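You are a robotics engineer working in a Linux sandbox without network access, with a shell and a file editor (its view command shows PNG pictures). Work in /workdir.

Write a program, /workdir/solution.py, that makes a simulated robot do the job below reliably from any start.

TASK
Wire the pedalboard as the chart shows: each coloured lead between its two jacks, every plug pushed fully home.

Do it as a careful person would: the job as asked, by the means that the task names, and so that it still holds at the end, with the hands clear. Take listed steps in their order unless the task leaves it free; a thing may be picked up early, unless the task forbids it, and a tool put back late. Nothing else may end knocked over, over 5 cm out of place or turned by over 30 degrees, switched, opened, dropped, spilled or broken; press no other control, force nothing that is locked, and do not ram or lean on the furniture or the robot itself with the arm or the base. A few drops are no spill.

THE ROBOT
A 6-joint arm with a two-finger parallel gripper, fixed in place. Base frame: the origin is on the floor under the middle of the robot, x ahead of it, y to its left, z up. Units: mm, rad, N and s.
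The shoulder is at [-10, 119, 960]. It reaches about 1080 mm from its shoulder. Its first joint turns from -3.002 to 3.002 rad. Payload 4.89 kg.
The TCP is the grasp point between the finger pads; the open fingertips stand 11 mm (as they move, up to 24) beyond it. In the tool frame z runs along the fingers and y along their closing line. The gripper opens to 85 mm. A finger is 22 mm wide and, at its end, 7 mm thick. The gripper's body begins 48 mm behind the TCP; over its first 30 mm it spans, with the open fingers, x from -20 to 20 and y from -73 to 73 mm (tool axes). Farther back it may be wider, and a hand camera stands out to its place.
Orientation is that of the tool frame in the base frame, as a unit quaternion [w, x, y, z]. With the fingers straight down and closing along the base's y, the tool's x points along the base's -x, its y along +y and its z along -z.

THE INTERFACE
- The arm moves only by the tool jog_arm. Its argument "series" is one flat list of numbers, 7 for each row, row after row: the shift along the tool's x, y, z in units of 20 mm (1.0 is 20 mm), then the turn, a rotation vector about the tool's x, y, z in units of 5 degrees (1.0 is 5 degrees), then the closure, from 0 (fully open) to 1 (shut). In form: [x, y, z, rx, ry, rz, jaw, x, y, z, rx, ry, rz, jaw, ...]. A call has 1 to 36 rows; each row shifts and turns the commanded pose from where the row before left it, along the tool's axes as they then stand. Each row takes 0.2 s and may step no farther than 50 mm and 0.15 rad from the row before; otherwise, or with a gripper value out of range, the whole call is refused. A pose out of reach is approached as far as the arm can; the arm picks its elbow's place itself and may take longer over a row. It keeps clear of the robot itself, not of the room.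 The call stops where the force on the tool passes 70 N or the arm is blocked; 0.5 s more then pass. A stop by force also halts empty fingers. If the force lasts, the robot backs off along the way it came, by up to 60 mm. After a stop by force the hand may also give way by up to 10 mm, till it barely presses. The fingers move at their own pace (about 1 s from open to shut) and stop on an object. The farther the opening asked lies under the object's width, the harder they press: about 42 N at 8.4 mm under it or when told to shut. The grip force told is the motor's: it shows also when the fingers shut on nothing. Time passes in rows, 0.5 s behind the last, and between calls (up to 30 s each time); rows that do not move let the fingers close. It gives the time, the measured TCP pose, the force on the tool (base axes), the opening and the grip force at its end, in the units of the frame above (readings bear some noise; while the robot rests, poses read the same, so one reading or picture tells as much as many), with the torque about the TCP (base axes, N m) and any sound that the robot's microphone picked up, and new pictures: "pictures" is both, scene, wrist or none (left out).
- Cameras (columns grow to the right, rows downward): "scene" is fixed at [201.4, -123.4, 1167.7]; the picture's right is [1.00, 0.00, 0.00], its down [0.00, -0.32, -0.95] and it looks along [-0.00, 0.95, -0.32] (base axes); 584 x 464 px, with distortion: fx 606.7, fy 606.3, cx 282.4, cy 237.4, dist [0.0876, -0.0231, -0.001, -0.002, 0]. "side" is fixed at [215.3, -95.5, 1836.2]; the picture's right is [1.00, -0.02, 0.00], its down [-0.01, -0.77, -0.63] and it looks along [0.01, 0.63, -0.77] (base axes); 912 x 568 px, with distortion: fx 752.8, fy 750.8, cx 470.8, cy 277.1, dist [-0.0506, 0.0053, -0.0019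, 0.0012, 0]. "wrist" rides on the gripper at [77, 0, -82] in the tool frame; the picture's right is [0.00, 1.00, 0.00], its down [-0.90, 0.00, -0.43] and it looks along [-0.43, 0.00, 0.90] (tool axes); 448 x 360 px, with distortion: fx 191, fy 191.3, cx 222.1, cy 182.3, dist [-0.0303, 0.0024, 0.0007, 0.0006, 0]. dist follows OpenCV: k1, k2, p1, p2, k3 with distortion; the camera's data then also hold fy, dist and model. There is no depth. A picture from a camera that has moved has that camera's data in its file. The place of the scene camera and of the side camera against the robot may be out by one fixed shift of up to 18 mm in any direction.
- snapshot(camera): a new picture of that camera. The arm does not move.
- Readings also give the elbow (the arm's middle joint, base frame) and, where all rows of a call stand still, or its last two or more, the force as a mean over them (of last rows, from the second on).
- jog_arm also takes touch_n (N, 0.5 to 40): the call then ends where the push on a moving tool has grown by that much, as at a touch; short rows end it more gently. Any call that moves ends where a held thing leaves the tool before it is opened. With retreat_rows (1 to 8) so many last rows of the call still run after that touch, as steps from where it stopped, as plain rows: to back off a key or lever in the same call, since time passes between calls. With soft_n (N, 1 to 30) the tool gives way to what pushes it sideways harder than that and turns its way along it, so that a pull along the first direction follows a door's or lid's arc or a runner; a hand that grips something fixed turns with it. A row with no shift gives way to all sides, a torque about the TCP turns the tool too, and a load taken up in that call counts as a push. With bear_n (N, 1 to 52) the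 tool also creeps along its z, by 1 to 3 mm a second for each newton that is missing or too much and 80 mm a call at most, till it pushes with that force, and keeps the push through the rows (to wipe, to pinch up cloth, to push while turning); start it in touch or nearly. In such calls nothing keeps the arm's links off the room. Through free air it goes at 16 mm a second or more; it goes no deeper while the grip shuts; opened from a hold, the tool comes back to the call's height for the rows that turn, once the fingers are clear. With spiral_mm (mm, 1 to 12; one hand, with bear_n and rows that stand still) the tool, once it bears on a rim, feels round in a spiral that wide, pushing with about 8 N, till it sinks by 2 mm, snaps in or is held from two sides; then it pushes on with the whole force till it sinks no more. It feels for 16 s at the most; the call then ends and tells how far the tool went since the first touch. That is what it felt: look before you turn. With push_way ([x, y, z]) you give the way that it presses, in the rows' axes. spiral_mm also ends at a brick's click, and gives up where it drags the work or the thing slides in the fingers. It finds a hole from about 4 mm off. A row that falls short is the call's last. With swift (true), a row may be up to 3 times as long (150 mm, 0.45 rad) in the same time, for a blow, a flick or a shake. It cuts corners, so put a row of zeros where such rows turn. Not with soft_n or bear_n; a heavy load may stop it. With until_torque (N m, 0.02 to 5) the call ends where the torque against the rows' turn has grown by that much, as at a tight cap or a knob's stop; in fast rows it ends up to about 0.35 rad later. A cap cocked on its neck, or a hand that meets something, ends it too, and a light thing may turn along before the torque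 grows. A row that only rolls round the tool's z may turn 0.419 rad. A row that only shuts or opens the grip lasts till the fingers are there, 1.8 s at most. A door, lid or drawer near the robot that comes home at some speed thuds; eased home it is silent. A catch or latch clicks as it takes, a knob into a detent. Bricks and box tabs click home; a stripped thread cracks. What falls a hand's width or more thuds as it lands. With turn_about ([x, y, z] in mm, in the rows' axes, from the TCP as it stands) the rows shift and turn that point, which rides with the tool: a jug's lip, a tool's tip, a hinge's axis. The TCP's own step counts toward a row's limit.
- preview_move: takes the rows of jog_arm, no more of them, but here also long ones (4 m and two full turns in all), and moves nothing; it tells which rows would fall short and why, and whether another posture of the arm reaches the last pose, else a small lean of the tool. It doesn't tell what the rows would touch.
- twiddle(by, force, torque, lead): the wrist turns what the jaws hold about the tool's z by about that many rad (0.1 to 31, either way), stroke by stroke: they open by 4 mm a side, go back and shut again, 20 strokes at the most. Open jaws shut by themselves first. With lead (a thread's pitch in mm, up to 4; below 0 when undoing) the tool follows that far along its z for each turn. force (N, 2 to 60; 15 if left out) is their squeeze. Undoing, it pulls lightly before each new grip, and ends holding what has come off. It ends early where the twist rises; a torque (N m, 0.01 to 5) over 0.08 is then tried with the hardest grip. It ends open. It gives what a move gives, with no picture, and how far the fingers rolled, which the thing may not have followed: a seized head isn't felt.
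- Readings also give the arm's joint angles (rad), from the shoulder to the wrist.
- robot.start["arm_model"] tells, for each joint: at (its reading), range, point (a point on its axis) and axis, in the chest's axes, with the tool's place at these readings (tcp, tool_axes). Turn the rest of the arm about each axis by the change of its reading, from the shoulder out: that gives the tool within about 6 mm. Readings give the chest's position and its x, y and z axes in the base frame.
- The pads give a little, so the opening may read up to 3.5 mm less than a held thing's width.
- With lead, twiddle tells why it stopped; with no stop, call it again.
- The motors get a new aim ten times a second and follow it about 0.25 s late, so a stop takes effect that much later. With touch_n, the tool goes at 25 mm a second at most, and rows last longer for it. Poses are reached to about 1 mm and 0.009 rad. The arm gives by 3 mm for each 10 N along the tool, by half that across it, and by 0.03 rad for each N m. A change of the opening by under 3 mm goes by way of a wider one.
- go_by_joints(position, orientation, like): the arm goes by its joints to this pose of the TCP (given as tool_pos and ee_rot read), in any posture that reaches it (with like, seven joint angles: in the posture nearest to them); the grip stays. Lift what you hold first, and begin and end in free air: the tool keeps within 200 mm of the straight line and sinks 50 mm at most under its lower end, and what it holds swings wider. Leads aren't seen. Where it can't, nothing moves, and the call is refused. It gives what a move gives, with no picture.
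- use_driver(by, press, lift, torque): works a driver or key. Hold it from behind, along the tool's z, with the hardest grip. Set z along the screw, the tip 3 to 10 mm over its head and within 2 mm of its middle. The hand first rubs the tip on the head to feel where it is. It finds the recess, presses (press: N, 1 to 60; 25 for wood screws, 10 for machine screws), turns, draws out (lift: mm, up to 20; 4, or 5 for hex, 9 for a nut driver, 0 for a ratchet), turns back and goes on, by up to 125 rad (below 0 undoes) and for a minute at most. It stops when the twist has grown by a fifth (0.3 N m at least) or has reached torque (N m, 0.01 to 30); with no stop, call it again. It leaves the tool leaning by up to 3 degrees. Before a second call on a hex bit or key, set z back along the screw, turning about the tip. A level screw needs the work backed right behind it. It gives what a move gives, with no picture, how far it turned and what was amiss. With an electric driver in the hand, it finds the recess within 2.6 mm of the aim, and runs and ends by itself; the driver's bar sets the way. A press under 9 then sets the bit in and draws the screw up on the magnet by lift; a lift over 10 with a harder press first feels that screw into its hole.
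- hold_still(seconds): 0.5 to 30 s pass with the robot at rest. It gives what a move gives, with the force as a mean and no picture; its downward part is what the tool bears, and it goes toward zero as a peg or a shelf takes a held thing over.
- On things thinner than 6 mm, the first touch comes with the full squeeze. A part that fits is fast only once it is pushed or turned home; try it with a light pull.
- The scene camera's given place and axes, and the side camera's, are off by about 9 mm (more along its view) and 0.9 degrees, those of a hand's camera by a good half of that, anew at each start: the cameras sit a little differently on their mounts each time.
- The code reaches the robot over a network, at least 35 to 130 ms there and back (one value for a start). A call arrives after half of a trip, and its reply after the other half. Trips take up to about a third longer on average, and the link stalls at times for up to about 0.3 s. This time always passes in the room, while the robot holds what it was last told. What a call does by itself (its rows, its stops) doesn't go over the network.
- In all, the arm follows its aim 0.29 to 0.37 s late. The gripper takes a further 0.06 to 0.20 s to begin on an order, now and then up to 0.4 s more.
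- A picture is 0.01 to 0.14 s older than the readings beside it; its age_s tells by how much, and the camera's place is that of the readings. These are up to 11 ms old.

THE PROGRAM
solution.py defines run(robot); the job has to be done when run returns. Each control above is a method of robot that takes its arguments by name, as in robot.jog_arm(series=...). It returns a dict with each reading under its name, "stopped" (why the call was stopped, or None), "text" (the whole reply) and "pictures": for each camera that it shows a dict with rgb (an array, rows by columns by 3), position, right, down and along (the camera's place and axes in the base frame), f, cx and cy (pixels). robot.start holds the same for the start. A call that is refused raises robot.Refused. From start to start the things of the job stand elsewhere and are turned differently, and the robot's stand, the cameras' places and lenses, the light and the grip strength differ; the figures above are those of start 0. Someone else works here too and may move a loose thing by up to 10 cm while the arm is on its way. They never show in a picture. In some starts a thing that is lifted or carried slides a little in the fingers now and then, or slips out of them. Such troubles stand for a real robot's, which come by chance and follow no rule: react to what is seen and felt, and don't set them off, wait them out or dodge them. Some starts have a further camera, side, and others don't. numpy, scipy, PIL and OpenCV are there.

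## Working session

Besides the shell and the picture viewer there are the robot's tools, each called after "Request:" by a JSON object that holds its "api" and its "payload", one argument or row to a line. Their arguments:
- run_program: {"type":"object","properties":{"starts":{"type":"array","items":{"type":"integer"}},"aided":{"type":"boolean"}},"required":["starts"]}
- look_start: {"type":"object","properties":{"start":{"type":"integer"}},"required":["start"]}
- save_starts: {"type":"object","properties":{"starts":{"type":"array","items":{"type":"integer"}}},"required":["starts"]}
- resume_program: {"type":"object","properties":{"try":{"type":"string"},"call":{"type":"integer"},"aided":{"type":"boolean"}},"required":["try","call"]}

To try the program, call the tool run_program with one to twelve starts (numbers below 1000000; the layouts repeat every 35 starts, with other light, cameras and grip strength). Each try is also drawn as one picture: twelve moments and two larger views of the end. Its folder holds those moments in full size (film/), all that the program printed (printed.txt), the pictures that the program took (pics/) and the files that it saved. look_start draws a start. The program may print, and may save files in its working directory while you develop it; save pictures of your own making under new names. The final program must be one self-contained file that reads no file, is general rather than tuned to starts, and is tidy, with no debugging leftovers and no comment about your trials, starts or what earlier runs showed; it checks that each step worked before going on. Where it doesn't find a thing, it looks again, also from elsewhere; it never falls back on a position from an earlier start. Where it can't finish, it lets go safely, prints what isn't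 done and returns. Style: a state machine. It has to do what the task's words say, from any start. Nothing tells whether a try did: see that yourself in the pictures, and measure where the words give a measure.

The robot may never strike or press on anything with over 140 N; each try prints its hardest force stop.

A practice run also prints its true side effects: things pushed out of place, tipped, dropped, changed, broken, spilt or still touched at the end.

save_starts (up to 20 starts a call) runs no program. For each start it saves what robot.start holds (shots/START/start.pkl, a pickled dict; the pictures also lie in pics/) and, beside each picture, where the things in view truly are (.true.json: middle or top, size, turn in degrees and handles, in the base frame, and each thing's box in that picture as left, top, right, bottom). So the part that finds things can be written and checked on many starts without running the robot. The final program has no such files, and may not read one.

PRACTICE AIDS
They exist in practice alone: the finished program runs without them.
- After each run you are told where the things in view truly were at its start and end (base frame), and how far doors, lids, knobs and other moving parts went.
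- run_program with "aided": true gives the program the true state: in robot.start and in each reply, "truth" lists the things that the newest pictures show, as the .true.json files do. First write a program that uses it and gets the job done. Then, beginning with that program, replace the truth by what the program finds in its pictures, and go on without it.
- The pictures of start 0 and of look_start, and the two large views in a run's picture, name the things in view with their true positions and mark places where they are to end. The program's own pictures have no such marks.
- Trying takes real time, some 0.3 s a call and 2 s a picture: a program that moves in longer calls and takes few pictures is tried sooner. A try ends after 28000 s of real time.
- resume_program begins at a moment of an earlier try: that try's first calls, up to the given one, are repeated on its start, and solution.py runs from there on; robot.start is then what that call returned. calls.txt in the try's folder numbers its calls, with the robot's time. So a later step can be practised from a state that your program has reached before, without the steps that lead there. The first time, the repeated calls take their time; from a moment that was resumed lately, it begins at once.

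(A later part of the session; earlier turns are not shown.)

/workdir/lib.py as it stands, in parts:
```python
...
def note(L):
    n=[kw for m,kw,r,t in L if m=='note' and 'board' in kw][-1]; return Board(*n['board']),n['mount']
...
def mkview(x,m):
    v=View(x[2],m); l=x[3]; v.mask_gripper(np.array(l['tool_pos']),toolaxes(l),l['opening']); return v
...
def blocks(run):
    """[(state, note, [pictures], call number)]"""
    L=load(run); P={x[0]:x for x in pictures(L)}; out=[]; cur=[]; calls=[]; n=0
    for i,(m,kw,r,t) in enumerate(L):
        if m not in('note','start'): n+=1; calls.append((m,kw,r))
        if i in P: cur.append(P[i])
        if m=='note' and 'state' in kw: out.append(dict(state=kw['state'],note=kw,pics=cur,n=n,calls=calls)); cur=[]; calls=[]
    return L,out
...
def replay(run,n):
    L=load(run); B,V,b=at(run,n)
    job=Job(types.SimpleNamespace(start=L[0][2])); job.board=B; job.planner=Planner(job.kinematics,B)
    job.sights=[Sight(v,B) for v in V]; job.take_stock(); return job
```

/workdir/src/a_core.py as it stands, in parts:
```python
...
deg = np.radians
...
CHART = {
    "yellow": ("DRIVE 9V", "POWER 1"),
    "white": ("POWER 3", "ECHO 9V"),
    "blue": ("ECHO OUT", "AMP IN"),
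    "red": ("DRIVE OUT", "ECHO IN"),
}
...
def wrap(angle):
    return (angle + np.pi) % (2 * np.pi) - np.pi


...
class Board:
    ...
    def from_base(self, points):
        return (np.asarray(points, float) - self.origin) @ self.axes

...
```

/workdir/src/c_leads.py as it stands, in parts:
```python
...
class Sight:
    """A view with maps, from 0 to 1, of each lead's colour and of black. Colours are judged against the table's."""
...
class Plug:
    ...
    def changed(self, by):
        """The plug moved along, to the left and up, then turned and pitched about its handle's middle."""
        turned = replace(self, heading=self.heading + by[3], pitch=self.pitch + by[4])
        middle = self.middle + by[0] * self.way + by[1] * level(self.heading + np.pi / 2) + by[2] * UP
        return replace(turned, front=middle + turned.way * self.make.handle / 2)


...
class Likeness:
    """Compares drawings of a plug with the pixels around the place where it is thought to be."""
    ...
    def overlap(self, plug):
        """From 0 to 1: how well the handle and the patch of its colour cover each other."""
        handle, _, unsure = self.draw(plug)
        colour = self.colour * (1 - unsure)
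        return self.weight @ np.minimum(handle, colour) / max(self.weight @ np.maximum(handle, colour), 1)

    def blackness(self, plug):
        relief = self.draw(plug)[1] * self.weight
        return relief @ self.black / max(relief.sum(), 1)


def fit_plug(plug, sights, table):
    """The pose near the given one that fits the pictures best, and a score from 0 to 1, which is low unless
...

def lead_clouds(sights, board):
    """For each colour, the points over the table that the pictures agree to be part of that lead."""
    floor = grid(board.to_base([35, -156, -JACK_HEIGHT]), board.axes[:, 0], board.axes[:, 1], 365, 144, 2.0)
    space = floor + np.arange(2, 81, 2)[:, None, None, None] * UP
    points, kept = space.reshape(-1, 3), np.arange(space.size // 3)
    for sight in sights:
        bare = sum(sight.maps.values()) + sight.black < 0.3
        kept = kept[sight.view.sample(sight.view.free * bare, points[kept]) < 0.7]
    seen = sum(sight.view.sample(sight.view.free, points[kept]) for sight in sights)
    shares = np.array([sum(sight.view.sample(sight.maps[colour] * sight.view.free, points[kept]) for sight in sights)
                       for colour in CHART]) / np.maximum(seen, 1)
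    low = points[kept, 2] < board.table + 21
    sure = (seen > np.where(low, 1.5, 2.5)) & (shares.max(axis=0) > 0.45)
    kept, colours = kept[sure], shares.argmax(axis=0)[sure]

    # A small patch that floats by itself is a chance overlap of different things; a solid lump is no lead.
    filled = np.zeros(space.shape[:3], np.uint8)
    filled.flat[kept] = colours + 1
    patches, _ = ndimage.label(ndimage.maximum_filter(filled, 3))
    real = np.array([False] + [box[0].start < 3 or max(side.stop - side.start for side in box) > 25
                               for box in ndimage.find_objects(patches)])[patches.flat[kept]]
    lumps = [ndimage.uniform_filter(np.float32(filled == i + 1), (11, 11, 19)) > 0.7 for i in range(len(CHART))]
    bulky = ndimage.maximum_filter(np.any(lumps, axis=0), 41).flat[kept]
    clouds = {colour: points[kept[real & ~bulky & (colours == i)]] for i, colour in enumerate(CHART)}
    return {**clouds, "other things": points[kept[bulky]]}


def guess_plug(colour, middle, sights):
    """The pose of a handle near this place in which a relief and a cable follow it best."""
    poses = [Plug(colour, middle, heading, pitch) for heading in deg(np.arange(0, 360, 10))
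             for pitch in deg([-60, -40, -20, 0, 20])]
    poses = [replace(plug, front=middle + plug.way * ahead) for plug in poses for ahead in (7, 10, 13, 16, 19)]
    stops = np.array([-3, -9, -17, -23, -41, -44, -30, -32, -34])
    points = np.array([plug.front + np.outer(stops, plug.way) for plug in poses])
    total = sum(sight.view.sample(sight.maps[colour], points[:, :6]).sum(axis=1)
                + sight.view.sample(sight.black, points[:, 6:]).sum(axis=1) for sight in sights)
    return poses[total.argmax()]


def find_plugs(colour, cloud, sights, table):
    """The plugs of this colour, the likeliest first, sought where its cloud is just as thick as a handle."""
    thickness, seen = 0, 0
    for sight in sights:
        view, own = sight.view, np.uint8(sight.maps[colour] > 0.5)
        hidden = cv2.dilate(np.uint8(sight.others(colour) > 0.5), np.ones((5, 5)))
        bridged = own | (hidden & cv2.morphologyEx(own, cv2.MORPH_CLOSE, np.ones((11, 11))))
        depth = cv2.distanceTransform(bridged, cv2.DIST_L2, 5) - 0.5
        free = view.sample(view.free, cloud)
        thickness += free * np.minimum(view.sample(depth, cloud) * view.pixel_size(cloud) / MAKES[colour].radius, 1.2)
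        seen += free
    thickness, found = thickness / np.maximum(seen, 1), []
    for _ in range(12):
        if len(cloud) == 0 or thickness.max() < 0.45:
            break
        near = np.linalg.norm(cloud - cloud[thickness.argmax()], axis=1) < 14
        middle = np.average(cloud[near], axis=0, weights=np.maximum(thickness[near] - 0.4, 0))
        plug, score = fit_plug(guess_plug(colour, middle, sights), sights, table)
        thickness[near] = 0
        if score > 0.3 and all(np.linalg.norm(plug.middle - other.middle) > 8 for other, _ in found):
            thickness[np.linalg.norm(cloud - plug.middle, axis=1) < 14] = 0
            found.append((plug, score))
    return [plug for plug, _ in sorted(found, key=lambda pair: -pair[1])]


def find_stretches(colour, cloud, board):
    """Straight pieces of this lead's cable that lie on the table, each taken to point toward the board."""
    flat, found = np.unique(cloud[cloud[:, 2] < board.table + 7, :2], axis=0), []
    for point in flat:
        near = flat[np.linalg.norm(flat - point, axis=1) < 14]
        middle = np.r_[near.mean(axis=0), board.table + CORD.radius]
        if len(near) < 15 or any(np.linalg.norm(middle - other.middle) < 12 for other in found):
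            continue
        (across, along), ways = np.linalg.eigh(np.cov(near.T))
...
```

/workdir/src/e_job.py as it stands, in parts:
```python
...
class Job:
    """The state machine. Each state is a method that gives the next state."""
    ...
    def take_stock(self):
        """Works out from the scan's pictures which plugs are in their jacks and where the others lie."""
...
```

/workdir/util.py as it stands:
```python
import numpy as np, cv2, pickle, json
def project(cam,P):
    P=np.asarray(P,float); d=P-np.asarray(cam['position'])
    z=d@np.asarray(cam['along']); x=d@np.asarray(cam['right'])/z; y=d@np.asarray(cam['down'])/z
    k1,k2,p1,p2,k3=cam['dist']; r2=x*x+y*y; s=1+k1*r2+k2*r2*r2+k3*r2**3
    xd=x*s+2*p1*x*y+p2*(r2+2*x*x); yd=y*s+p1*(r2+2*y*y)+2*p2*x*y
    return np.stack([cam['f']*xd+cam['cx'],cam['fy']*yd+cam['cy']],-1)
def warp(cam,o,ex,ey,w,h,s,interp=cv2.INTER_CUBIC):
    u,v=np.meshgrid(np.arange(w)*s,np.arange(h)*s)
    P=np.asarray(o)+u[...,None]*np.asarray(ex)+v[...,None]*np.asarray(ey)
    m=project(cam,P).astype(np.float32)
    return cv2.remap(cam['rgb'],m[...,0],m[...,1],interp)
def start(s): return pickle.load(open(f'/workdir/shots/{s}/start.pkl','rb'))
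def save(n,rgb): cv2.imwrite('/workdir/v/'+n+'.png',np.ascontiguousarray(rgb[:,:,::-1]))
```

View /workdir/v/a.png

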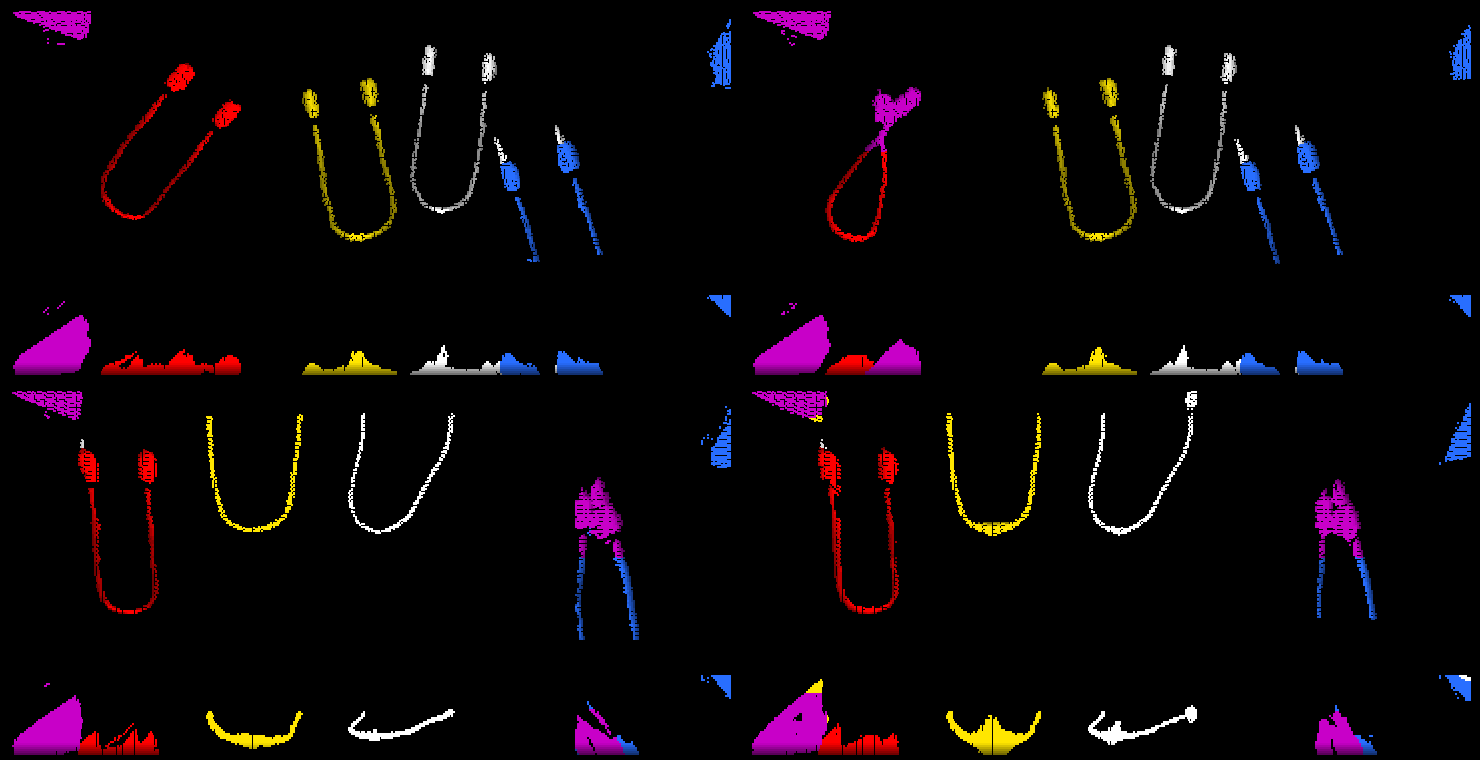

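```bash
cd /workdir && export OMP_NUM_THREADS=1 OPENBLAS_NUM_THREADS=1; python - <<'E'
C='src/c_leads.py'
s=open(C).read()
i=s.index("    # A small patch that floats"); j=s.index("def guess_plug")
s=s[:i]+'''    # A small patch that floats by itself is a chance overlap of different things.
    filled = np.zeros(space.shape[:3], np.uint8)
    filled.flat[kept] = colours + 1
    patches, _ = ndimage.label(ndimage.maximum_filter(filled, 3))
    filled *= np.array([False] + [box[0].start < 3 or extent(box) > 25
                                  for box in ndimage.find_objects(patches)])[patches]

    # A solid lump that no cable leads away from is some other thing of a lead's colour.
    for i in range(1, len(CHART) + 1):
        patches, _ = ndimage.label(ndimage.maximum_filter(filled == i, 9))
        solid = ndimage.uniform_filter(np.float32(filled == i), (11, 11, 19)) > 0.7
        for label, box in enumerate(ndimage.find_objects(patches), 1):
            if extent(box) < 65 and solid[patches == label].any():
                filled[(patches == label) & (filled == i)] = len(CHART) + 1
    return {name: space[filled == i] for i, name in enumerate([*CHART, "other things"], 1)}


'''+s[j:]
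s=s.replace('''def lead_clouds(''','''def extent(box):
    return max(side.stop - side.start for side in box)


def lead_clouds(''')
s=s.replace('''    thickness, seen = 0, 0
''','''    cloud, thickness, seen = cloud[cloud[:, 2] < table + 52], 0, 0
''')
open(C,'w').write(s)
E
cat > t22.py <<'E'
from lib import *
import lib,sys
f0=lib.fit_plug
for run,n,c in eval(sys.argv[1]):
    job=replay(run,n); B=job.board
    def f(plug,sights,table):
        p,s=f0(plug,sights,table); L=Likeness(p,sights)
        print('  ',B.from_base(plug.middle).round(),round(np.degrees(wrap(plug.heading-B.heading))),round(np.degrees(plug.pitch)),'->',B.from_base(p.middle).round(),round(np.degrees(wrap(p.heading-B.heading))),round(np.degrees(p.pitch)),f'score {s:.2f} ov {L.overlap(p):.2f} bl {L.blackness(p):.2f}'); return p,s
    lib.fit_plug=f; print(run,n,len(job.clouds['other things'])); find_plugs(c,job.clouds[c],job.sights,B.table); lib.fit_plug=f0
E
python t22.py "[('018_start65',37,'red'),('018_start65',71,'red'),('018_start67',308,'blue')]" | tr -s ' '
```

```text
018_start65 37 3361
 [-104. -114. -35.] -35 0 -> [-105. -114. -35.] -39 0 score 0.84 ov 0.84 bl 0.50
 [-149. -75. -35.] 125 0 -> [-151. -76. -35.] 141 0 score 0.00 ov 0.86 bl 0.22
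018_start65 71 3333
 [-162. -100. -34.] -35 0 -> [-163. -101. -35.] -43 0 score 0.66 ov 0.66 bl 0.42
 [-188. -106. -35.] -5 0 -> [-188. -108. -35.] 0 0 score 0.57 ov 0.71 bl 0.30
 [-180. -111. -21.] -25 20 -> [-186. -109. -35.] -62 0 score 0.00 ov 0.47 bl 0.00
 [-166. -106. -23.] -45 -40 -> [-164. -101. -35.] -45 0 score 0.56 ov 0.64 bl 0.39
018_start67 308 3217
 [ 250. -131. -33.] 75 20 -> [ 245. -132. -35.] 82 0 score 0.40 ov 0.34 bl 0.72
 [ 277. -139. -33.] -135 0 -> [ 278. -138. -35.] -162 0 score 0.05 ov 0.83 bl 0.10
 [ 249. -134. -21.] 5 20 -> [ 253. -132. -35.] 0 0 score 0.88 ov 0.88 bl 0.56
 [ 270. -143. -24.] -145 20 -> [ 278. -138. -35.] -162 0 score 0.04 ov 0.83 bl 0.10
 [ 271. -139. -21.] -135 20 -> [ 278. -138. -35.] -162 0 score 0.04 ov 0.83 bl 0.09
 [ 281. -145. -38.] -105 -20 -> [ 278. -141. -35.] -120 0 score 0.53 ov 0.44 bl 0.59
```

```bash
cd /workdir && export OMP_NUM_THREADS=1 OPENBLAS_NUM_THREADS=1; python - <<'E'
def sub(f,a,b):
    s=open(f).read(); assert s.count(a)==1,(f,a,s.count(a)); open(f,'w').write(s.replace(a,b))
C='src/c_leads.py'
sub(C,'''        thickness[near] = 0
        if score > 0.3 and all(np.linalg.norm(plug.middle - other.middle) > 8 for other, _ in found):
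            thickness[np.linalg.norm(cloud - plug.middle, axis=1) < 14] = 0
            found.append((plug, score))
    return [plug for plug, _ in sorted(found, key=lambda pair: -pair[1])]
''','''        found.append((plug, score))
        if score < 0.55:        # a dark pin may have been taken for the relief
            found.append(fit_plug(plug.changed([0, 0, 0, np.pi, -2 * plug.pitch]), sights, table))
        thickness[near] = 0
        if found[-1][1] >= 0.55:
            thickness[np.linalg.norm(cloud - found[-1][0].middle, axis=1) < 14] = 0
    plugs = []
    for plug, score in sorted(found, key=lambda pair: -pair[1]):
        if score > 0.3 and all(np.linalg.norm(plug.middle - other.middle) > 9 for other in plugs):
            plugs.append(plug)
    return plugs
''')
E
cat > t23.py <<'E'
# replays every scan of the runs; reports those where the plug count is off or differs from the logged result
from lib import *
import sys,re,time
from multiprocessing import Pool
def one(run):
    L,Bk=blocks(run); B,m=note(L); out=[]; n=0; t=time.process_time()
    for b in Bk:
        if b['state']!='scan': continue
        job=Job(types.SimpleNamespace(start=L[0][2])); job.board=B; job.sights=[Sight(mkview(x,m),B) for x in b['pics']]; job.take_stock(); n+=1
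        new=[(p.colour[0],*B.from_base(p.middle)[:2],np.degrees(wrap(p.heading-B.heading))) for c in job.loose for p in job.loose[c]]
        old=[(c,float(x),float(y),float(h)) for c,x,y,h in re.findall(r'(\w)\((-?\d+),(-?\d+),-?\d+,h(-?\d+)',b['note']['text'])]
        same=lambda p,q:p[0]==q[0] and np.hypot(p[1]-q[1],p[2]-q[2])<3 and abs(wrap(deg(p[3]-q[3])))<deg(12)
        f=lambda P,Q:' '.join(f'{p[0]}({p[1]:.0f},{p[2]:.0f},h{p[3]:.0f})' for p in P if not any(same(p,q) for q in Q))
        tot=len(new)+sum(g is not None for g in job.gaps.values()); y=B.from_base(job.clouds['yellow']); tl=np.sum((y[:,0]<-240)&(y[:,1]>-50))
        if tot!=8 or f(new,old) or f(old,new) or tl>30: out.append(f"  {b['n']}: n{tot} +{f(new,old)} -{f(old,new)}"+(f' tuner{tl}' if tl>30 else ''))
    return '\n'.join([f'{run} {n} scans {(time.process_time()-t)/n:.1f}s']+out)
if __name__=='__main__':
    with Pool(2) as P:
        for s in P.imap(one,sorted(r for r in os.listdir('runs') if any(r.startswith(a) for a in sys.argv[1:]) and os.path.exists(f'runs/{r}/log.pkl') and r not in('018_start68','014_start73'))): print(s,flush=True)
E
timeout 570 python t23.py 016 017 018 021
```

```text
016_start73 30 scans 5.8s
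  163: n8 +w(301,-146,h8) b(317,-173,h-17) -w(306,-141,h-99) b(324,-168,h-101)
  206: n8 +b(239,-166,h-108) -b(236,-168,h174)
  234: n8 +b(248,-138,h-67) -b(250,-139,h-41)
  262: n8 +b(247,-138,h-67) -b(249,-139,h-42)
  287: n8 +b(238,-165,h-110) -b(237,-167,h161)
  343: n8 +b(238,-165,h-109) -b(220,-176,h50)
  367: n8 +b(238,-165,h-109) -b(238,-166,h158)
  395: n8 +b(238,-165,h-110) -b(238,-166,h161)
  464: n8 +w(264,-37,h-63) -w(265,-32,h-86)
  614: n7 + -
017_start60 17 scans 3.9s
017_start61 20 scans 5.3s
017_start62 17 scans 4.3s
017_start63 17 scans 6.1s
  366: n8 +b(255,-151,h19) -
018_start108 15 scans 3.8s
018_start64 12 scans 4.4s
018_start65 14 scans 4.7s
  37: n8 +r(-152,-77,h-39) -
  71: n8 +r(-188,-108,h-0) r(-163,-101,h-43) -
  110: n8 +r(-189,-108,h-0) r(-163,-101,h-43) -
  154: n8 +r(-189,-108,h-0) r(-163,-101,h-43) -
  194: n8 +r(-189,-108,h0) r(-163,-101,h-43) -
  232: n8 +r(-189,-108,h-0) r(-163,-101,h-43) -
  271: n8 +r(-189,-108,h-0) r(-163,-101,h-43) -
  309: n8 +r(-189,-108,h-0) r(-163,-101,h-43) -
  327: n8 +r(-189,-108,h-1) r(-163,-101,h-43) -
  345: n8 +r(-189,-108,h0) r(-163,-101,h-42) -
018_start66 14 scans 4.2s
018_start67 16 scans 4.3s
  218: n8 +b(252,-132,h-2) b(278,-139,h20) -
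  261: n8 +b(252,-132,h-0) b(278,-139,h20) -
  308: n8 +b(245,-138,h104) b(278,-139,h20) -
  326: n8 +b(252,-132,h-1) b(278,-139,h19) -
  344: n8 +b(245,-139,h105) b(278,-139,h21) -
018_start69 12 scans 5.5s
018_start70 12 scans 4.8s
021_start200 1 scans 4.1s
021_start219 1 scans 4.9s
021_start231 1 scans 5.3s
021_start68 1 scans 5.2s
```

```bash
cd /workdir && cat build.sh && wc -l src/*.py && ./build.sh && wc -l solution.py && awk 'length>120' solution.py | wc -l && python -c "import ast;ast.parse(open('solution.py').read())"
```

```text
#!/bin/bash
cd /workdir
python - <<'PY'
import re
s=''
for f in ('a_core','b_board','c_leads','d_plan','e_job'): s+=open(f'/workdir/src/{f}.py').read().strip('\n')+'\n\n\n'
open('/workdir/solution.py','w').write(s.rstrip('\n')+'\n')
PY
[ "$1" = final ] || cat src/dev.py >> solution.py
[ "$1" = chaos ] && sed -i 's/^_CHAOS = 0/_CHAOS = 1/' solution.py
[ "$1" = look ] && sed -i "s/^_ONLY = 0/_ONLY = 1/" solution.py
python -m py_compile solution.py && wc -l solution.py
  334 src/a_core.py
  106 src/b_board.py
  266 src/c_leads.py
  184 src/d_plan.py
   61 src/dev.py
  402 src/e_job.py
   60 src/x1.py
   26 src/x2.py
 1439 total
1357 solution.py
1357 solution.py
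11
```

```bash
cd /workdir && cat src/a_core.py src/b_board.py
```

```text
"""Wires the pedalboard: every lead between the two jacks that the chart gives it.

Lengths are in mm, angles in rad, forces in N, places in the robot's base frame unless said otherwise.
"""
from collections import Counter
from dataclasses import dataclass, replace
from enum import Enum, auto

import cv2
import numpy as np
from scipy import ndimage
from scipy.optimize import least_squares
from scipy.spatial.transform import Rotation

UP = np.array([0.0, 0.0, 1.0])
FULL_OPENING = 85.0
deg = np.radians


# ---------------------------------------------------------------------------------------------- the things

@dataclass(frozen=True)
class Make:
    """A kind of plug: a metal pin, a coloured handle and a black strain relief, in a row."""
    pin: float
    pin_radius: float
    radius: float
    ring: float                 # outer radius of the ring around a jack that takes it
    handle: float = 26.0
    relief: float = 10.0
    relief_radius: float = 3.2


PATCH = Make(pin=30.0, pin_radius=3.2, radius=7.0, ring=8.0)
POWER = Make(pin=10.0, pin_radius=2.75, radius=5.5, ring=5.7)
CORD = Make(pin=0.0, pin_radius=0.0, radius=2.5, ring=0.0)      # bare cable

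# Board frame: the origin is the jack POWER 2; x runs right along the row of jacks, y into the devices, z up.
JACKS = {
    "DRIVE IN": (-157.0, PATCH), "DRIVE 9V": (-121.0, POWER), "DRIVE OUT": (-85.0, PATCH),
    "POWER 1": (-32.0, POWER), "POWER 2": (0.0, POWER), "POWER 3": (32.0, POWER),
    "ECHO IN": (85.0, PATCH), "ECHO 9V": (121.0, POWER), "ECHO OUT": (157.0, PATCH),
    "AMP IN": (226.0, PATCH), "AMP LINE": (282.0, PATCH),
}
CHART = {
    "yellow": ("DRIVE 9V", "POWER 1"),
    "white": ("POWER 3", "ECHO 9V"),
    "blue": ("ECHO OUT", "AMP IN"),
    "red": ("DRIVE OUT", "ECHO IN"),
}
MAKES = {colour: JACKS[ends[0]][1] for colour, ends in CHART.items()}
LEAD_AT = {jack: colour for colour, ends in CHART.items() for jack in ends}
JACK_HEIGHT = 42.0                                  # over the table
PEDAL_MIDDLES = np.array([[-121.0, 42.0, 4.0], [121.0, 42.0, 4.0]])     # DRIVE (orange), ECHO (purple)
PEDAL_WIDTH = 104.0                                 # the root of the area that one shows


# ---------------------------------------------------------------------------------------------- geometry

def turn(vector):
    return Rotation.from_rotvec(vector).as_matrix()


def level(heading):
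    return np.array([np.cos(heading), np.sin(heading), 0.0])


def wrap(angle):
    return (angle + np.pi) % (2 * np.pi) - np.pi


@dataclass(frozen=True)
class Pose:
    """A pose of the TCP. The fingers point down, leaning by tilt toward the heading, with the camera
    behind them; then the hand is rolled about the heading."""
    place: np.ndarray
    heading: float
    tilt: float = 0.0
    roll: float = 0.0

    @property
    def axes(self):
        ahead = level(self.heading)
        z = ahead * np.sin(self.tilt) - UP * np.cos(self.tilt)
        x = -ahead * np.cos(self.tilt) - UP * np.sin(self.tilt)
        return turn(ahead * self.roll) @ np.column_stack([x, np.cross(z, x), z])

    def shifted(self, by):
        return replace(self, place=self.place + by)

    def carrying(self, tool_point, to):
        """The same attitude, with a point of the tool frame at the given place."""
        return replace(self, place=to - self.axes @ tool_point)

    def toward(self, other, part):
        return Pose(*(a + (b - a) * part for a, b in zip(vars(self).values(), vars(other).values())))


@dataclass
class Board:
    origin: np.ndarray
    yaw: float

    @property
    def axes(self):
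        return turn(UP * self.yaw)

    @property
    def heading(self):
        """The way in which the plugs go in."""
        return self.yaw + np.pi / 2

    @property
    def table(self):
        return self.origin[2] - JACK_HEIGHT

    def to_base(self, points):
        return self.origin + np.asarray(points, float) @ self.axes.T

    def from_base(self, points):
        return (np.asarray(points, float) - self.origin) @ self.axes

    def jack(self, name):
        return self.to_base([JACKS[name][0], 0.0, 0.0])


class View:
    """A picture with its camera. The mount (shift, then turn, in the camera's axes) corrects its given pose."""

    def __init__(self, picture, mount=np.zeros(6)):
        self.picture = picture
        self.rgb = np.asarray(picture["rgb"])
        given = np.column_stack([picture["right"], picture["down"], picture["along"]])
        self.place = np.asarray(picture["position"], float) + given @ mount[:3]
        self.axes = given @ turn(mount[3:])
        self.lens = np.array([[picture["f"], 0, picture["cx"]],
                              [0, picture.get("fy", picture["f"]), picture["cy"]], [0, 0, 1]])
        self.dist = np.array(picture.get("dist", np.zeros(5)), float)
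        self.free = np.ones(self.rgb.shape[:2], np.float32)

    def mask_gripper(self, place, axes, opening):
        """Marks the pixels that the gripper takes up."""
        for side in (-1, 1):
            corners = [[[way * half, side * y, z] for y in (inner, outer) for way in (-1, 1)]
                       for z, inner, outer, half in finger_sections(opening)]
            pixels = self.project(place + np.array(corners) @ axes.T).round().astype(np.int32)
            for near, far in zip(pixels, pixels[1:]):
                cv2.fillConvexPoly(self.free, cv2.convexHull(np.vstack([near, far])), 0.0)
        self.free = cv2.erode(self.free, np.ones((3, 3)))

    def tints(self, blur):
        """Logarithms of red over green (warmth), blue over green (coolness) and green, for each pixel."""
        red, green, blue = cv2.split(np.log(cv2.GaussianBlur(self.rgb.astype(np.float32), (0, 0), blur) + 4))
        return red - green, blue - green, green

    def project(self, points):
        seen = (np.asarray(points, float) - self.place) @ self.axes
        depth = np.maximum(seen[..., 2], 1.0)
        x, y = np.clip(seen[..., 0] / depth, -2, 2), np.clip(seen[..., 1] / depth, -2, 2)
        k1, k2, p1, p2, k3 = self.dist
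        r2 = x * x + y * y
        scale = 1 + r2 * (k1 + r2 * (k2 + r2 * k3))
        x, y = (x * scale + 2 * p1 * x * y + p2 * (r2 + 2 * x * x),
                y * scale + 2 * p2 * x * y + p1 * (r2 + 2 * y * y))
        return np.stack([x, y], -1) * np.diag(self.lens)[:2] + self.lens[:2, 2]

    def rays(self, pixels):
        flat = cv2.undistortPoints(np.float64(pixels).reshape(-1, 1, 2), self.lens, self.dist).reshape(-1, 2)
        return np.column_stack([flat, np.ones(len(flat))]) @ self.axes.T

    def sample(self, image, points, smooth=cv2.INTER_LINEAR):
        """The image's values at points in space; zero where they fall outside the picture."""
        pixels = self.project(points).astype(np.float32)
        count = pixels.size // 2
        padded = np.resize(pixels, (count // 1024 + 1, 1024, 2))
        values = cv2.remap(image, padded, None, smooth)
        return values.reshape(-1, *image.shape[2:])[:count].reshape(pixels.shape[:-1] + image.shape[2:])

    def pixel_size(self, points):
        return (np.asarray(points) - self.place) @ self.axes[:, 2] / self.lens[0, 0]


def grid(centre, across, along, half_across, half_along, step):
    """Points of a plane; columns run across and rows along."""
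    a, b = np.meshgrid(np.arange(-round(half_across / step), round(half_across / step) + 1) * step,
                       np.arange(-round(half_along / step), round(half_along / step) + 1) * step)
    return centre + a[..., None] * across + b[..., None] * along


# ---------------------------------------------------------------------------------------------- the arm

class Kinematics:
    """Tells which poses the arm reaches in the posture that it starts in."""

    def __init__(self, start):
        model, chest = start["arm_model"], np.array(start["chest position"])
        used = [i for i, axis in enumerate(model["axis"]) if np.any(axis)]
        self.zero = np.array(model["at"])[used]
        self.limits = np.array(model["range"])[used]
        self.points = np.array(model["point"])[used] + chest
        self.spins = np.array(model["axis"])[used]
        self.spins /= np.linalg.norm(self.spins, axis=1, keepdims=True)
        self.tcp = np.array(model["tcp"]) + chest
        self.tool = np.array(model["tool_axes"]).T
        self.heading = np.arctan2(-self.tool[1, 0], -self.tool[0, 0])

    def bearing(self, place):
        return np.arctan2(place[1] - self.points[0, 1], place[0] - self.points[0, 0])

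    def forward(self, joints):
        axes, shift, points, spins = np.eye(3), np.zeros(3), [], []
        for point, spin, step in zip(self.points, self.spins, turn(self.spins * (joints - self.zero)[:, None])):
            points.append(axes @ point + shift)
            spins.append(axes @ spin)
            shift, axes = shift + axes @ (point - step @ point), axes @ step
        return axes @ self.tcp + shift, axes @ self.tool, np.array(points), np.array(spins)

    def solve(self, pose):
        swing = wrap(self.bearing(pose.place) - self.bearing(self.tcp))
        joints = self.zero + [swing, 0.4, -0.2, 0.2, 0, swing - (pose.heading - self.heading)]
        goal = pose.axes
        for _ in range(30):
            place, axes, points, spins = self.forward(joints)
            miss = np.r_[pose.place - place, 300 * Rotation.from_matrix(goal @ axes.T).as_rotvec()]
            if np.linalg.norm(miss) < 0.2:
                return joints, points
            slopes = np.vstack([np.cross(spins, place - points).T, 300 * spins.T])
            step = slopes.T @ np.linalg.solve(slopes @ slopes.T + 25 * np.eye(6), miss)
            joints = joints + step * min(1.0, 0.4 / np.abs(step).max())
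            joints[2] = max(joints[2], 0.1)
        return None, None

    def reaches(self, pose, table):
        """True if the pose leaves room to the joints' ends, a bent elbow and the wrist well over the table."""
        joints, points = self.solve(pose)
        return (joints is not None and joints[2] > 0.33 and abs(np.sin(joints[4])) > 0.25
                and np.all(joints > self.limits[:, 0] + 0.08) and np.all(joints < self.limits[:, 1] - 0.08)
                and points[3:, 2].min() > table + 90)


def finger_sections(opening):
    """The gripper's right half in the tool frame, from the fingertip back: z, inner y, outer y, half of x."""
    gap, tip = opening / 2, 24.3 - 13.3 * (opening / FULL_OPENING) ** 2.6
    return np.array([[tip, gap, gap + 7.5, 11], [tip - 8, gap, gap + 8, 11], [tip - 14, gap, gap + 14, 11],
                     [tip - 38, gap, gap + 17, 12], [tip - 52, gap * 0.9, gap + 32, 19],
                     [-48, 0, max(58, gap + 32), 20], [-78, 0, 73, 20]])


class Hand:
    """Moves the gripper by poses of the base frame, and takes its pictures."""

    def __init__(self, robot):
        self.robot = robot
        self.reply = robot.start
        self.mount = np.zeros(6)
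        self.closure = 0.0
        self.aim, self.aim_axes = self.place, self.axes
        heading = np.arctan2(-self.axes[1, 0], -self.axes[0, 0])
        self.pose = Pose(self.place, heading, np.arcsin(self.axes[:, 2] @ level(heading)))
        self.sounds = ""
        camera = View(robot.start["pictures"]["wrist"])
        self.camera_offset = (camera.place - self.place) @ camera.axes

    @property
    def place(self):
        return np.array(self.reply["tool_pos"], float)

    @property
    def axes(self):
        w, x, y, z = self.reply["ee_rot"]
        return Rotation.from_quat([x, y, z, w]).as_matrix()

    @property
    def opening(self):
        return self.reply["opening"]

    def follow(self, waypoints, **options):
        """Runs through (place, axes) waypoints, one to a row. False if a touch or a block ended it."""
        for first in range(0, len(waypoints), 36):
            stretch, series = [(self.aim, self.aim_axes)] + waypoints[first:first + 36], []
            for (place, axes), (next_place, next_axes) in zip(stretch, stretch[1:]):
                spin = Rotation.from_matrix(axes.T @ next_axes).as_rotvec()
                series += [*((next_place - place) @ axes / 20), *(spin / deg(5)), self.closure]
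            self.reply = self.robot.jog_arm(series=[round(float(x), 6) for x in series], **options)
            self.aim, self.aim_axes = stretch[-1]
            self.sounds += " ".join(line for line in self.reply["text"].splitlines() if "heard" in line)
            if self.reply["stopped"] or "now the measured one" in self.reply["text"]:
                self.aim, self.aim_axes = self.place, self.axes
                self.pose = replace(self.pose, place=self.place)
                return False
        return True

    def go(self, goal, step=35.0, rest=0, **options):
        """A straight move, of step mm a row at the most, with so many rows of rest at its end."""
        start = replace(self.pose, place=self.aim)
        swing = abs(goal.heading - start.heading) + abs(goal.tilt - start.tilt) + abs(goal.roll - start.roll)
        rows = int(max(1, np.ceil(np.linalg.norm(goal.place - start.place) / step), np.ceil(swing / 0.12)))
        aligned = np.allclose(start.axes, self.aim_axes, atol=0.015)
        poses = [start.toward(goal, i / rows) for i in range(int(aligned), rows + 1)] + [goal] * rest
        self.pose = goal
        if self.follow([(pose.place, pose.axes) for pose in poses], **options):
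            return True
        self.pose = replace(min([start] + poses, key=lambda pose: np.abs(pose.axes - self.axes).sum()),
                            place=self.place)
        return False

    def shift(self, by, step=35.0, rest=0, **options):
        """A straight move without a turn."""
        rows = int(max(1, np.ceil(np.linalg.norm(by) / step)))
        places = [self.aim + by * min(1, (i + 1) / rows) for i in range(rows + rest)]
        self.pose = self.pose.shifted(by)
        return self.follow([(place, self.aim_axes) for place in places], **options)

    def settle(self, place, tolerance, free=np.zeros(3)):
        """Corrects the hand's place by its readings until it is within the tolerance, but for a free direction."""
        for _ in range(4):
            miss = place - self.place
            miss -= free * (miss @ free)
            if np.abs(miss).max() < tolerance:
                break
            self.shift(miss)

    def grip(self, opening):
        self.closure = float(np.clip(1 - opening / FULL_OPENING, 0, 1))
        self.follow([(self.aim, self.aim_axes)] * 3)

    def look(self):
        """A picture of the hand's camera, whose place is reckoned from that of the TCP."""
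        picture = self.robot.snapshot(camera="wrist")["pictures"]["wrist"]
        view = View({**picture, "position": self.place + View(picture).axes @ self.camera_offset}, self.mount)
        view.mask_gripper(self.place, self.axes, self.opening)
        return view


# ---------------------------------------------------------------------------------------------- finding the board

def largest_blob(mask):
    """The column, row and width (the root of its area) of the mask's largest patch; zeros if there is none."""
    mask = cv2.morphologyEx(mask.astype(np.uint8), cv2.MORPH_OPEN, np.ones((3, 3)))
    mask = cv2.morphologyEx(mask, cv2.MORPH_CLOSE, np.ones((5, 5)))
    outlines = cv2.findContours(mask, cv2.RETR_EXTERNAL, cv2.CHAIN_APPROX_SIMPLE)[0]
    if not outlines:
        return np.zeros(3)
    moments = cv2.moments(cv2.convexHull(max(outlines, key=cv2.contourArea)))
    area = max(moments["m00"], 1)
    return np.array([moments["m10"] / area, moments["m01"] / area, np.sqrt(area)])


def sight_board(view):
    """The board's rough pose, from the orange and the purple pedal, which stand level at a known distance.
    Their colours are judged against the table's wood. None unless both show at about their size."""
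    warm, cool, green = view.tints(1.0)
    wood = (warm > 0.05) & (warm < 0.62) & (cool > -0.85) & (cool < -0.25)
    if not wood.any():
        return None
    wood &= green >= np.median(green[wood])
    warm, cool, light = (tint - np.median(tint[wood]) for tint in (warm, cool, green))
    blobs = np.array([largest_blob((warm > 0.22) & (cool < -0.3)),
                      largest_blob((warm > -0.04) & (cool > 0.6) & (light > -1.8))])
    rays = view.rays(blobs[:, :2])
    if blobs[:, 2].min() < 15 or rays[:, 2].max() > -0.1:
        return None
    rays /= -rays[:, 2:]
    span = rays[1] - rays[0]
    pedals = view.place + rays * np.ptp(PEDAL_MIDDLES[:, 0]) / np.linalg.norm(span)
    widths = blobs[:, 2] * view.pixel_size(pedals)
    if widths.min() < 0.75 * PEDAL_WIDTH or widths.max() > 1.35 * PEDAL_WIDTH:
        return None
    yaw = np.arctan2(span[1], span[0])
    return Board(pedals.mean(0) - turn(UP * yaw) @ PEDAL_MIDDLES.mean(0), yaw)


def ring_scores(view, board, make, middle, half_width, half_height, step):
    """How much each point of a stretch of the devices' front looks like a jack: a dark hole in a pale ring."""
    reach = make.ring - 0.7
    spot = np.linalg.norm(grid(np.zeros(3), np.eye(3)[0], np.eye(3)[1], reach, reach, step), axis=-1)
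    pattern = np.clip((spot - make.pin_radius - 0.3) / 1.6 + 0.5, 0, 1).astype(np.float32)
    inside = (spot <= reach).astype(np.float32)
    pattern = (pattern - np.average(pattern, weights=inside)) * inside
    pale = view.rgb.min(axis=2).astype(np.float32)
    rim = len(spot) // 2 * step
    front = view.sample(pale, grid(board.to_base(middle), board.axes[:, 0], UP, half_width + rim,
                                   half_height + rim, step), smooth=cv2.INTER_CUBIC)
    match, total, squares = (cv2.matchTemplate(image, kernel, cv2.TM_CCORR) for image, kernel in
                             ((front, pattern), (front, inside), (front * front, inside)))
    spread = np.maximum(squares - total * total / inside.sum(), 0) + 9 * inside.sum()
    return match / np.sqrt(spread * (pattern ** 2).sum())


def align_board(view, board):
    """Searches near a rough pose of the board for the one in which the row of jacks fits the picture."""
    best, found = 0.0, None
    for swing in deg(np.arange(-6, 6.1, 2)):
        for depth in np.arange(-30, 31, 6.0):
            trial = Board(board.to_base([0, depth, 0]), board.yaw + swing)
            scores = {make: np.maximum(ring_scores(view, trial, make, [60, 0, 0], 270, 45, 1.0), 0) ** 2
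                      for make in (PATCH, POWER)}
            scores = {make: cv2.dilate(score, np.ones((3, 3))) for make, score in scores.items()}
            total = sum(scores[make][:, round(x) + 170:round(x) + 251] for x, make in JACKS.values())
            row, column = np.unravel_index(total.argmax(), total.shape)
            if total.max() > best:
                best, found = total.max(), Board(trial.to_base([column - 40, 0, row - 45]), trial.yaw)
    return found if best > 3.0 else None


def summit(before, best, after):
    """Where a parabola through three neighbouring scores peaks, counted from the middle one."""
    return (after - before) / (2 * max(2 * best - before - after, 1e-9))


def find_jacks(view, board, slack):
    """The pixel of each jack that shows plainly within slack mm of where it is expected."""
    step, found = 0.25, {}
    for name, (x, make) in JACKS.items():
        scores = ring_scores(view, board, make, [x, 0, 0], slack, slack, step)
        row, column = np.unravel_index(scores.argmax(), scores.shape)
        if scores.max() < 0.8 or min(row, column) == 0 or max(row, column) == len(scores) - 1:
            continue
        right = (column + summit(*scores[row, column - 1:column + 2])) * step - slack
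        up = (row + summit(*scores[row - 1:row + 2, column])) * step - slack
        found[name] = view.project(board.to_base([x + right, 0, up]))
    return found


def calibrate(sightings, board, mount):
    """Fits the board's pose and the camera's mount to (picture, jack pixels) pairs. Gives both, and the
    usual misfit in pixels."""
    def misfits(x):
        trial = Board(x[:3], x[3])
        return np.concatenate([(View(picture, x[4:]).project([trial.jack(name) for name in jacks])
                                - list(jacks.values())).ravel() for picture, jacks in sightings if jacks])

    def residuals(x):
        return np.r_[misfits(x) / 0.25, x[4:7] / 6.0, x[7:] / deg(0.7)]

    x = least_squares(residuals, np.r_[board.origin, board.yaw, mount], loss="soft_l1",
                      x_scale=[1, 1, 1, 0.005, 1, 1, 1, 0.005, 0.005, 0.005]).x
    return Board(x[:3], x[3]), x[4:], np.median(np.abs(misfits(x)))
```

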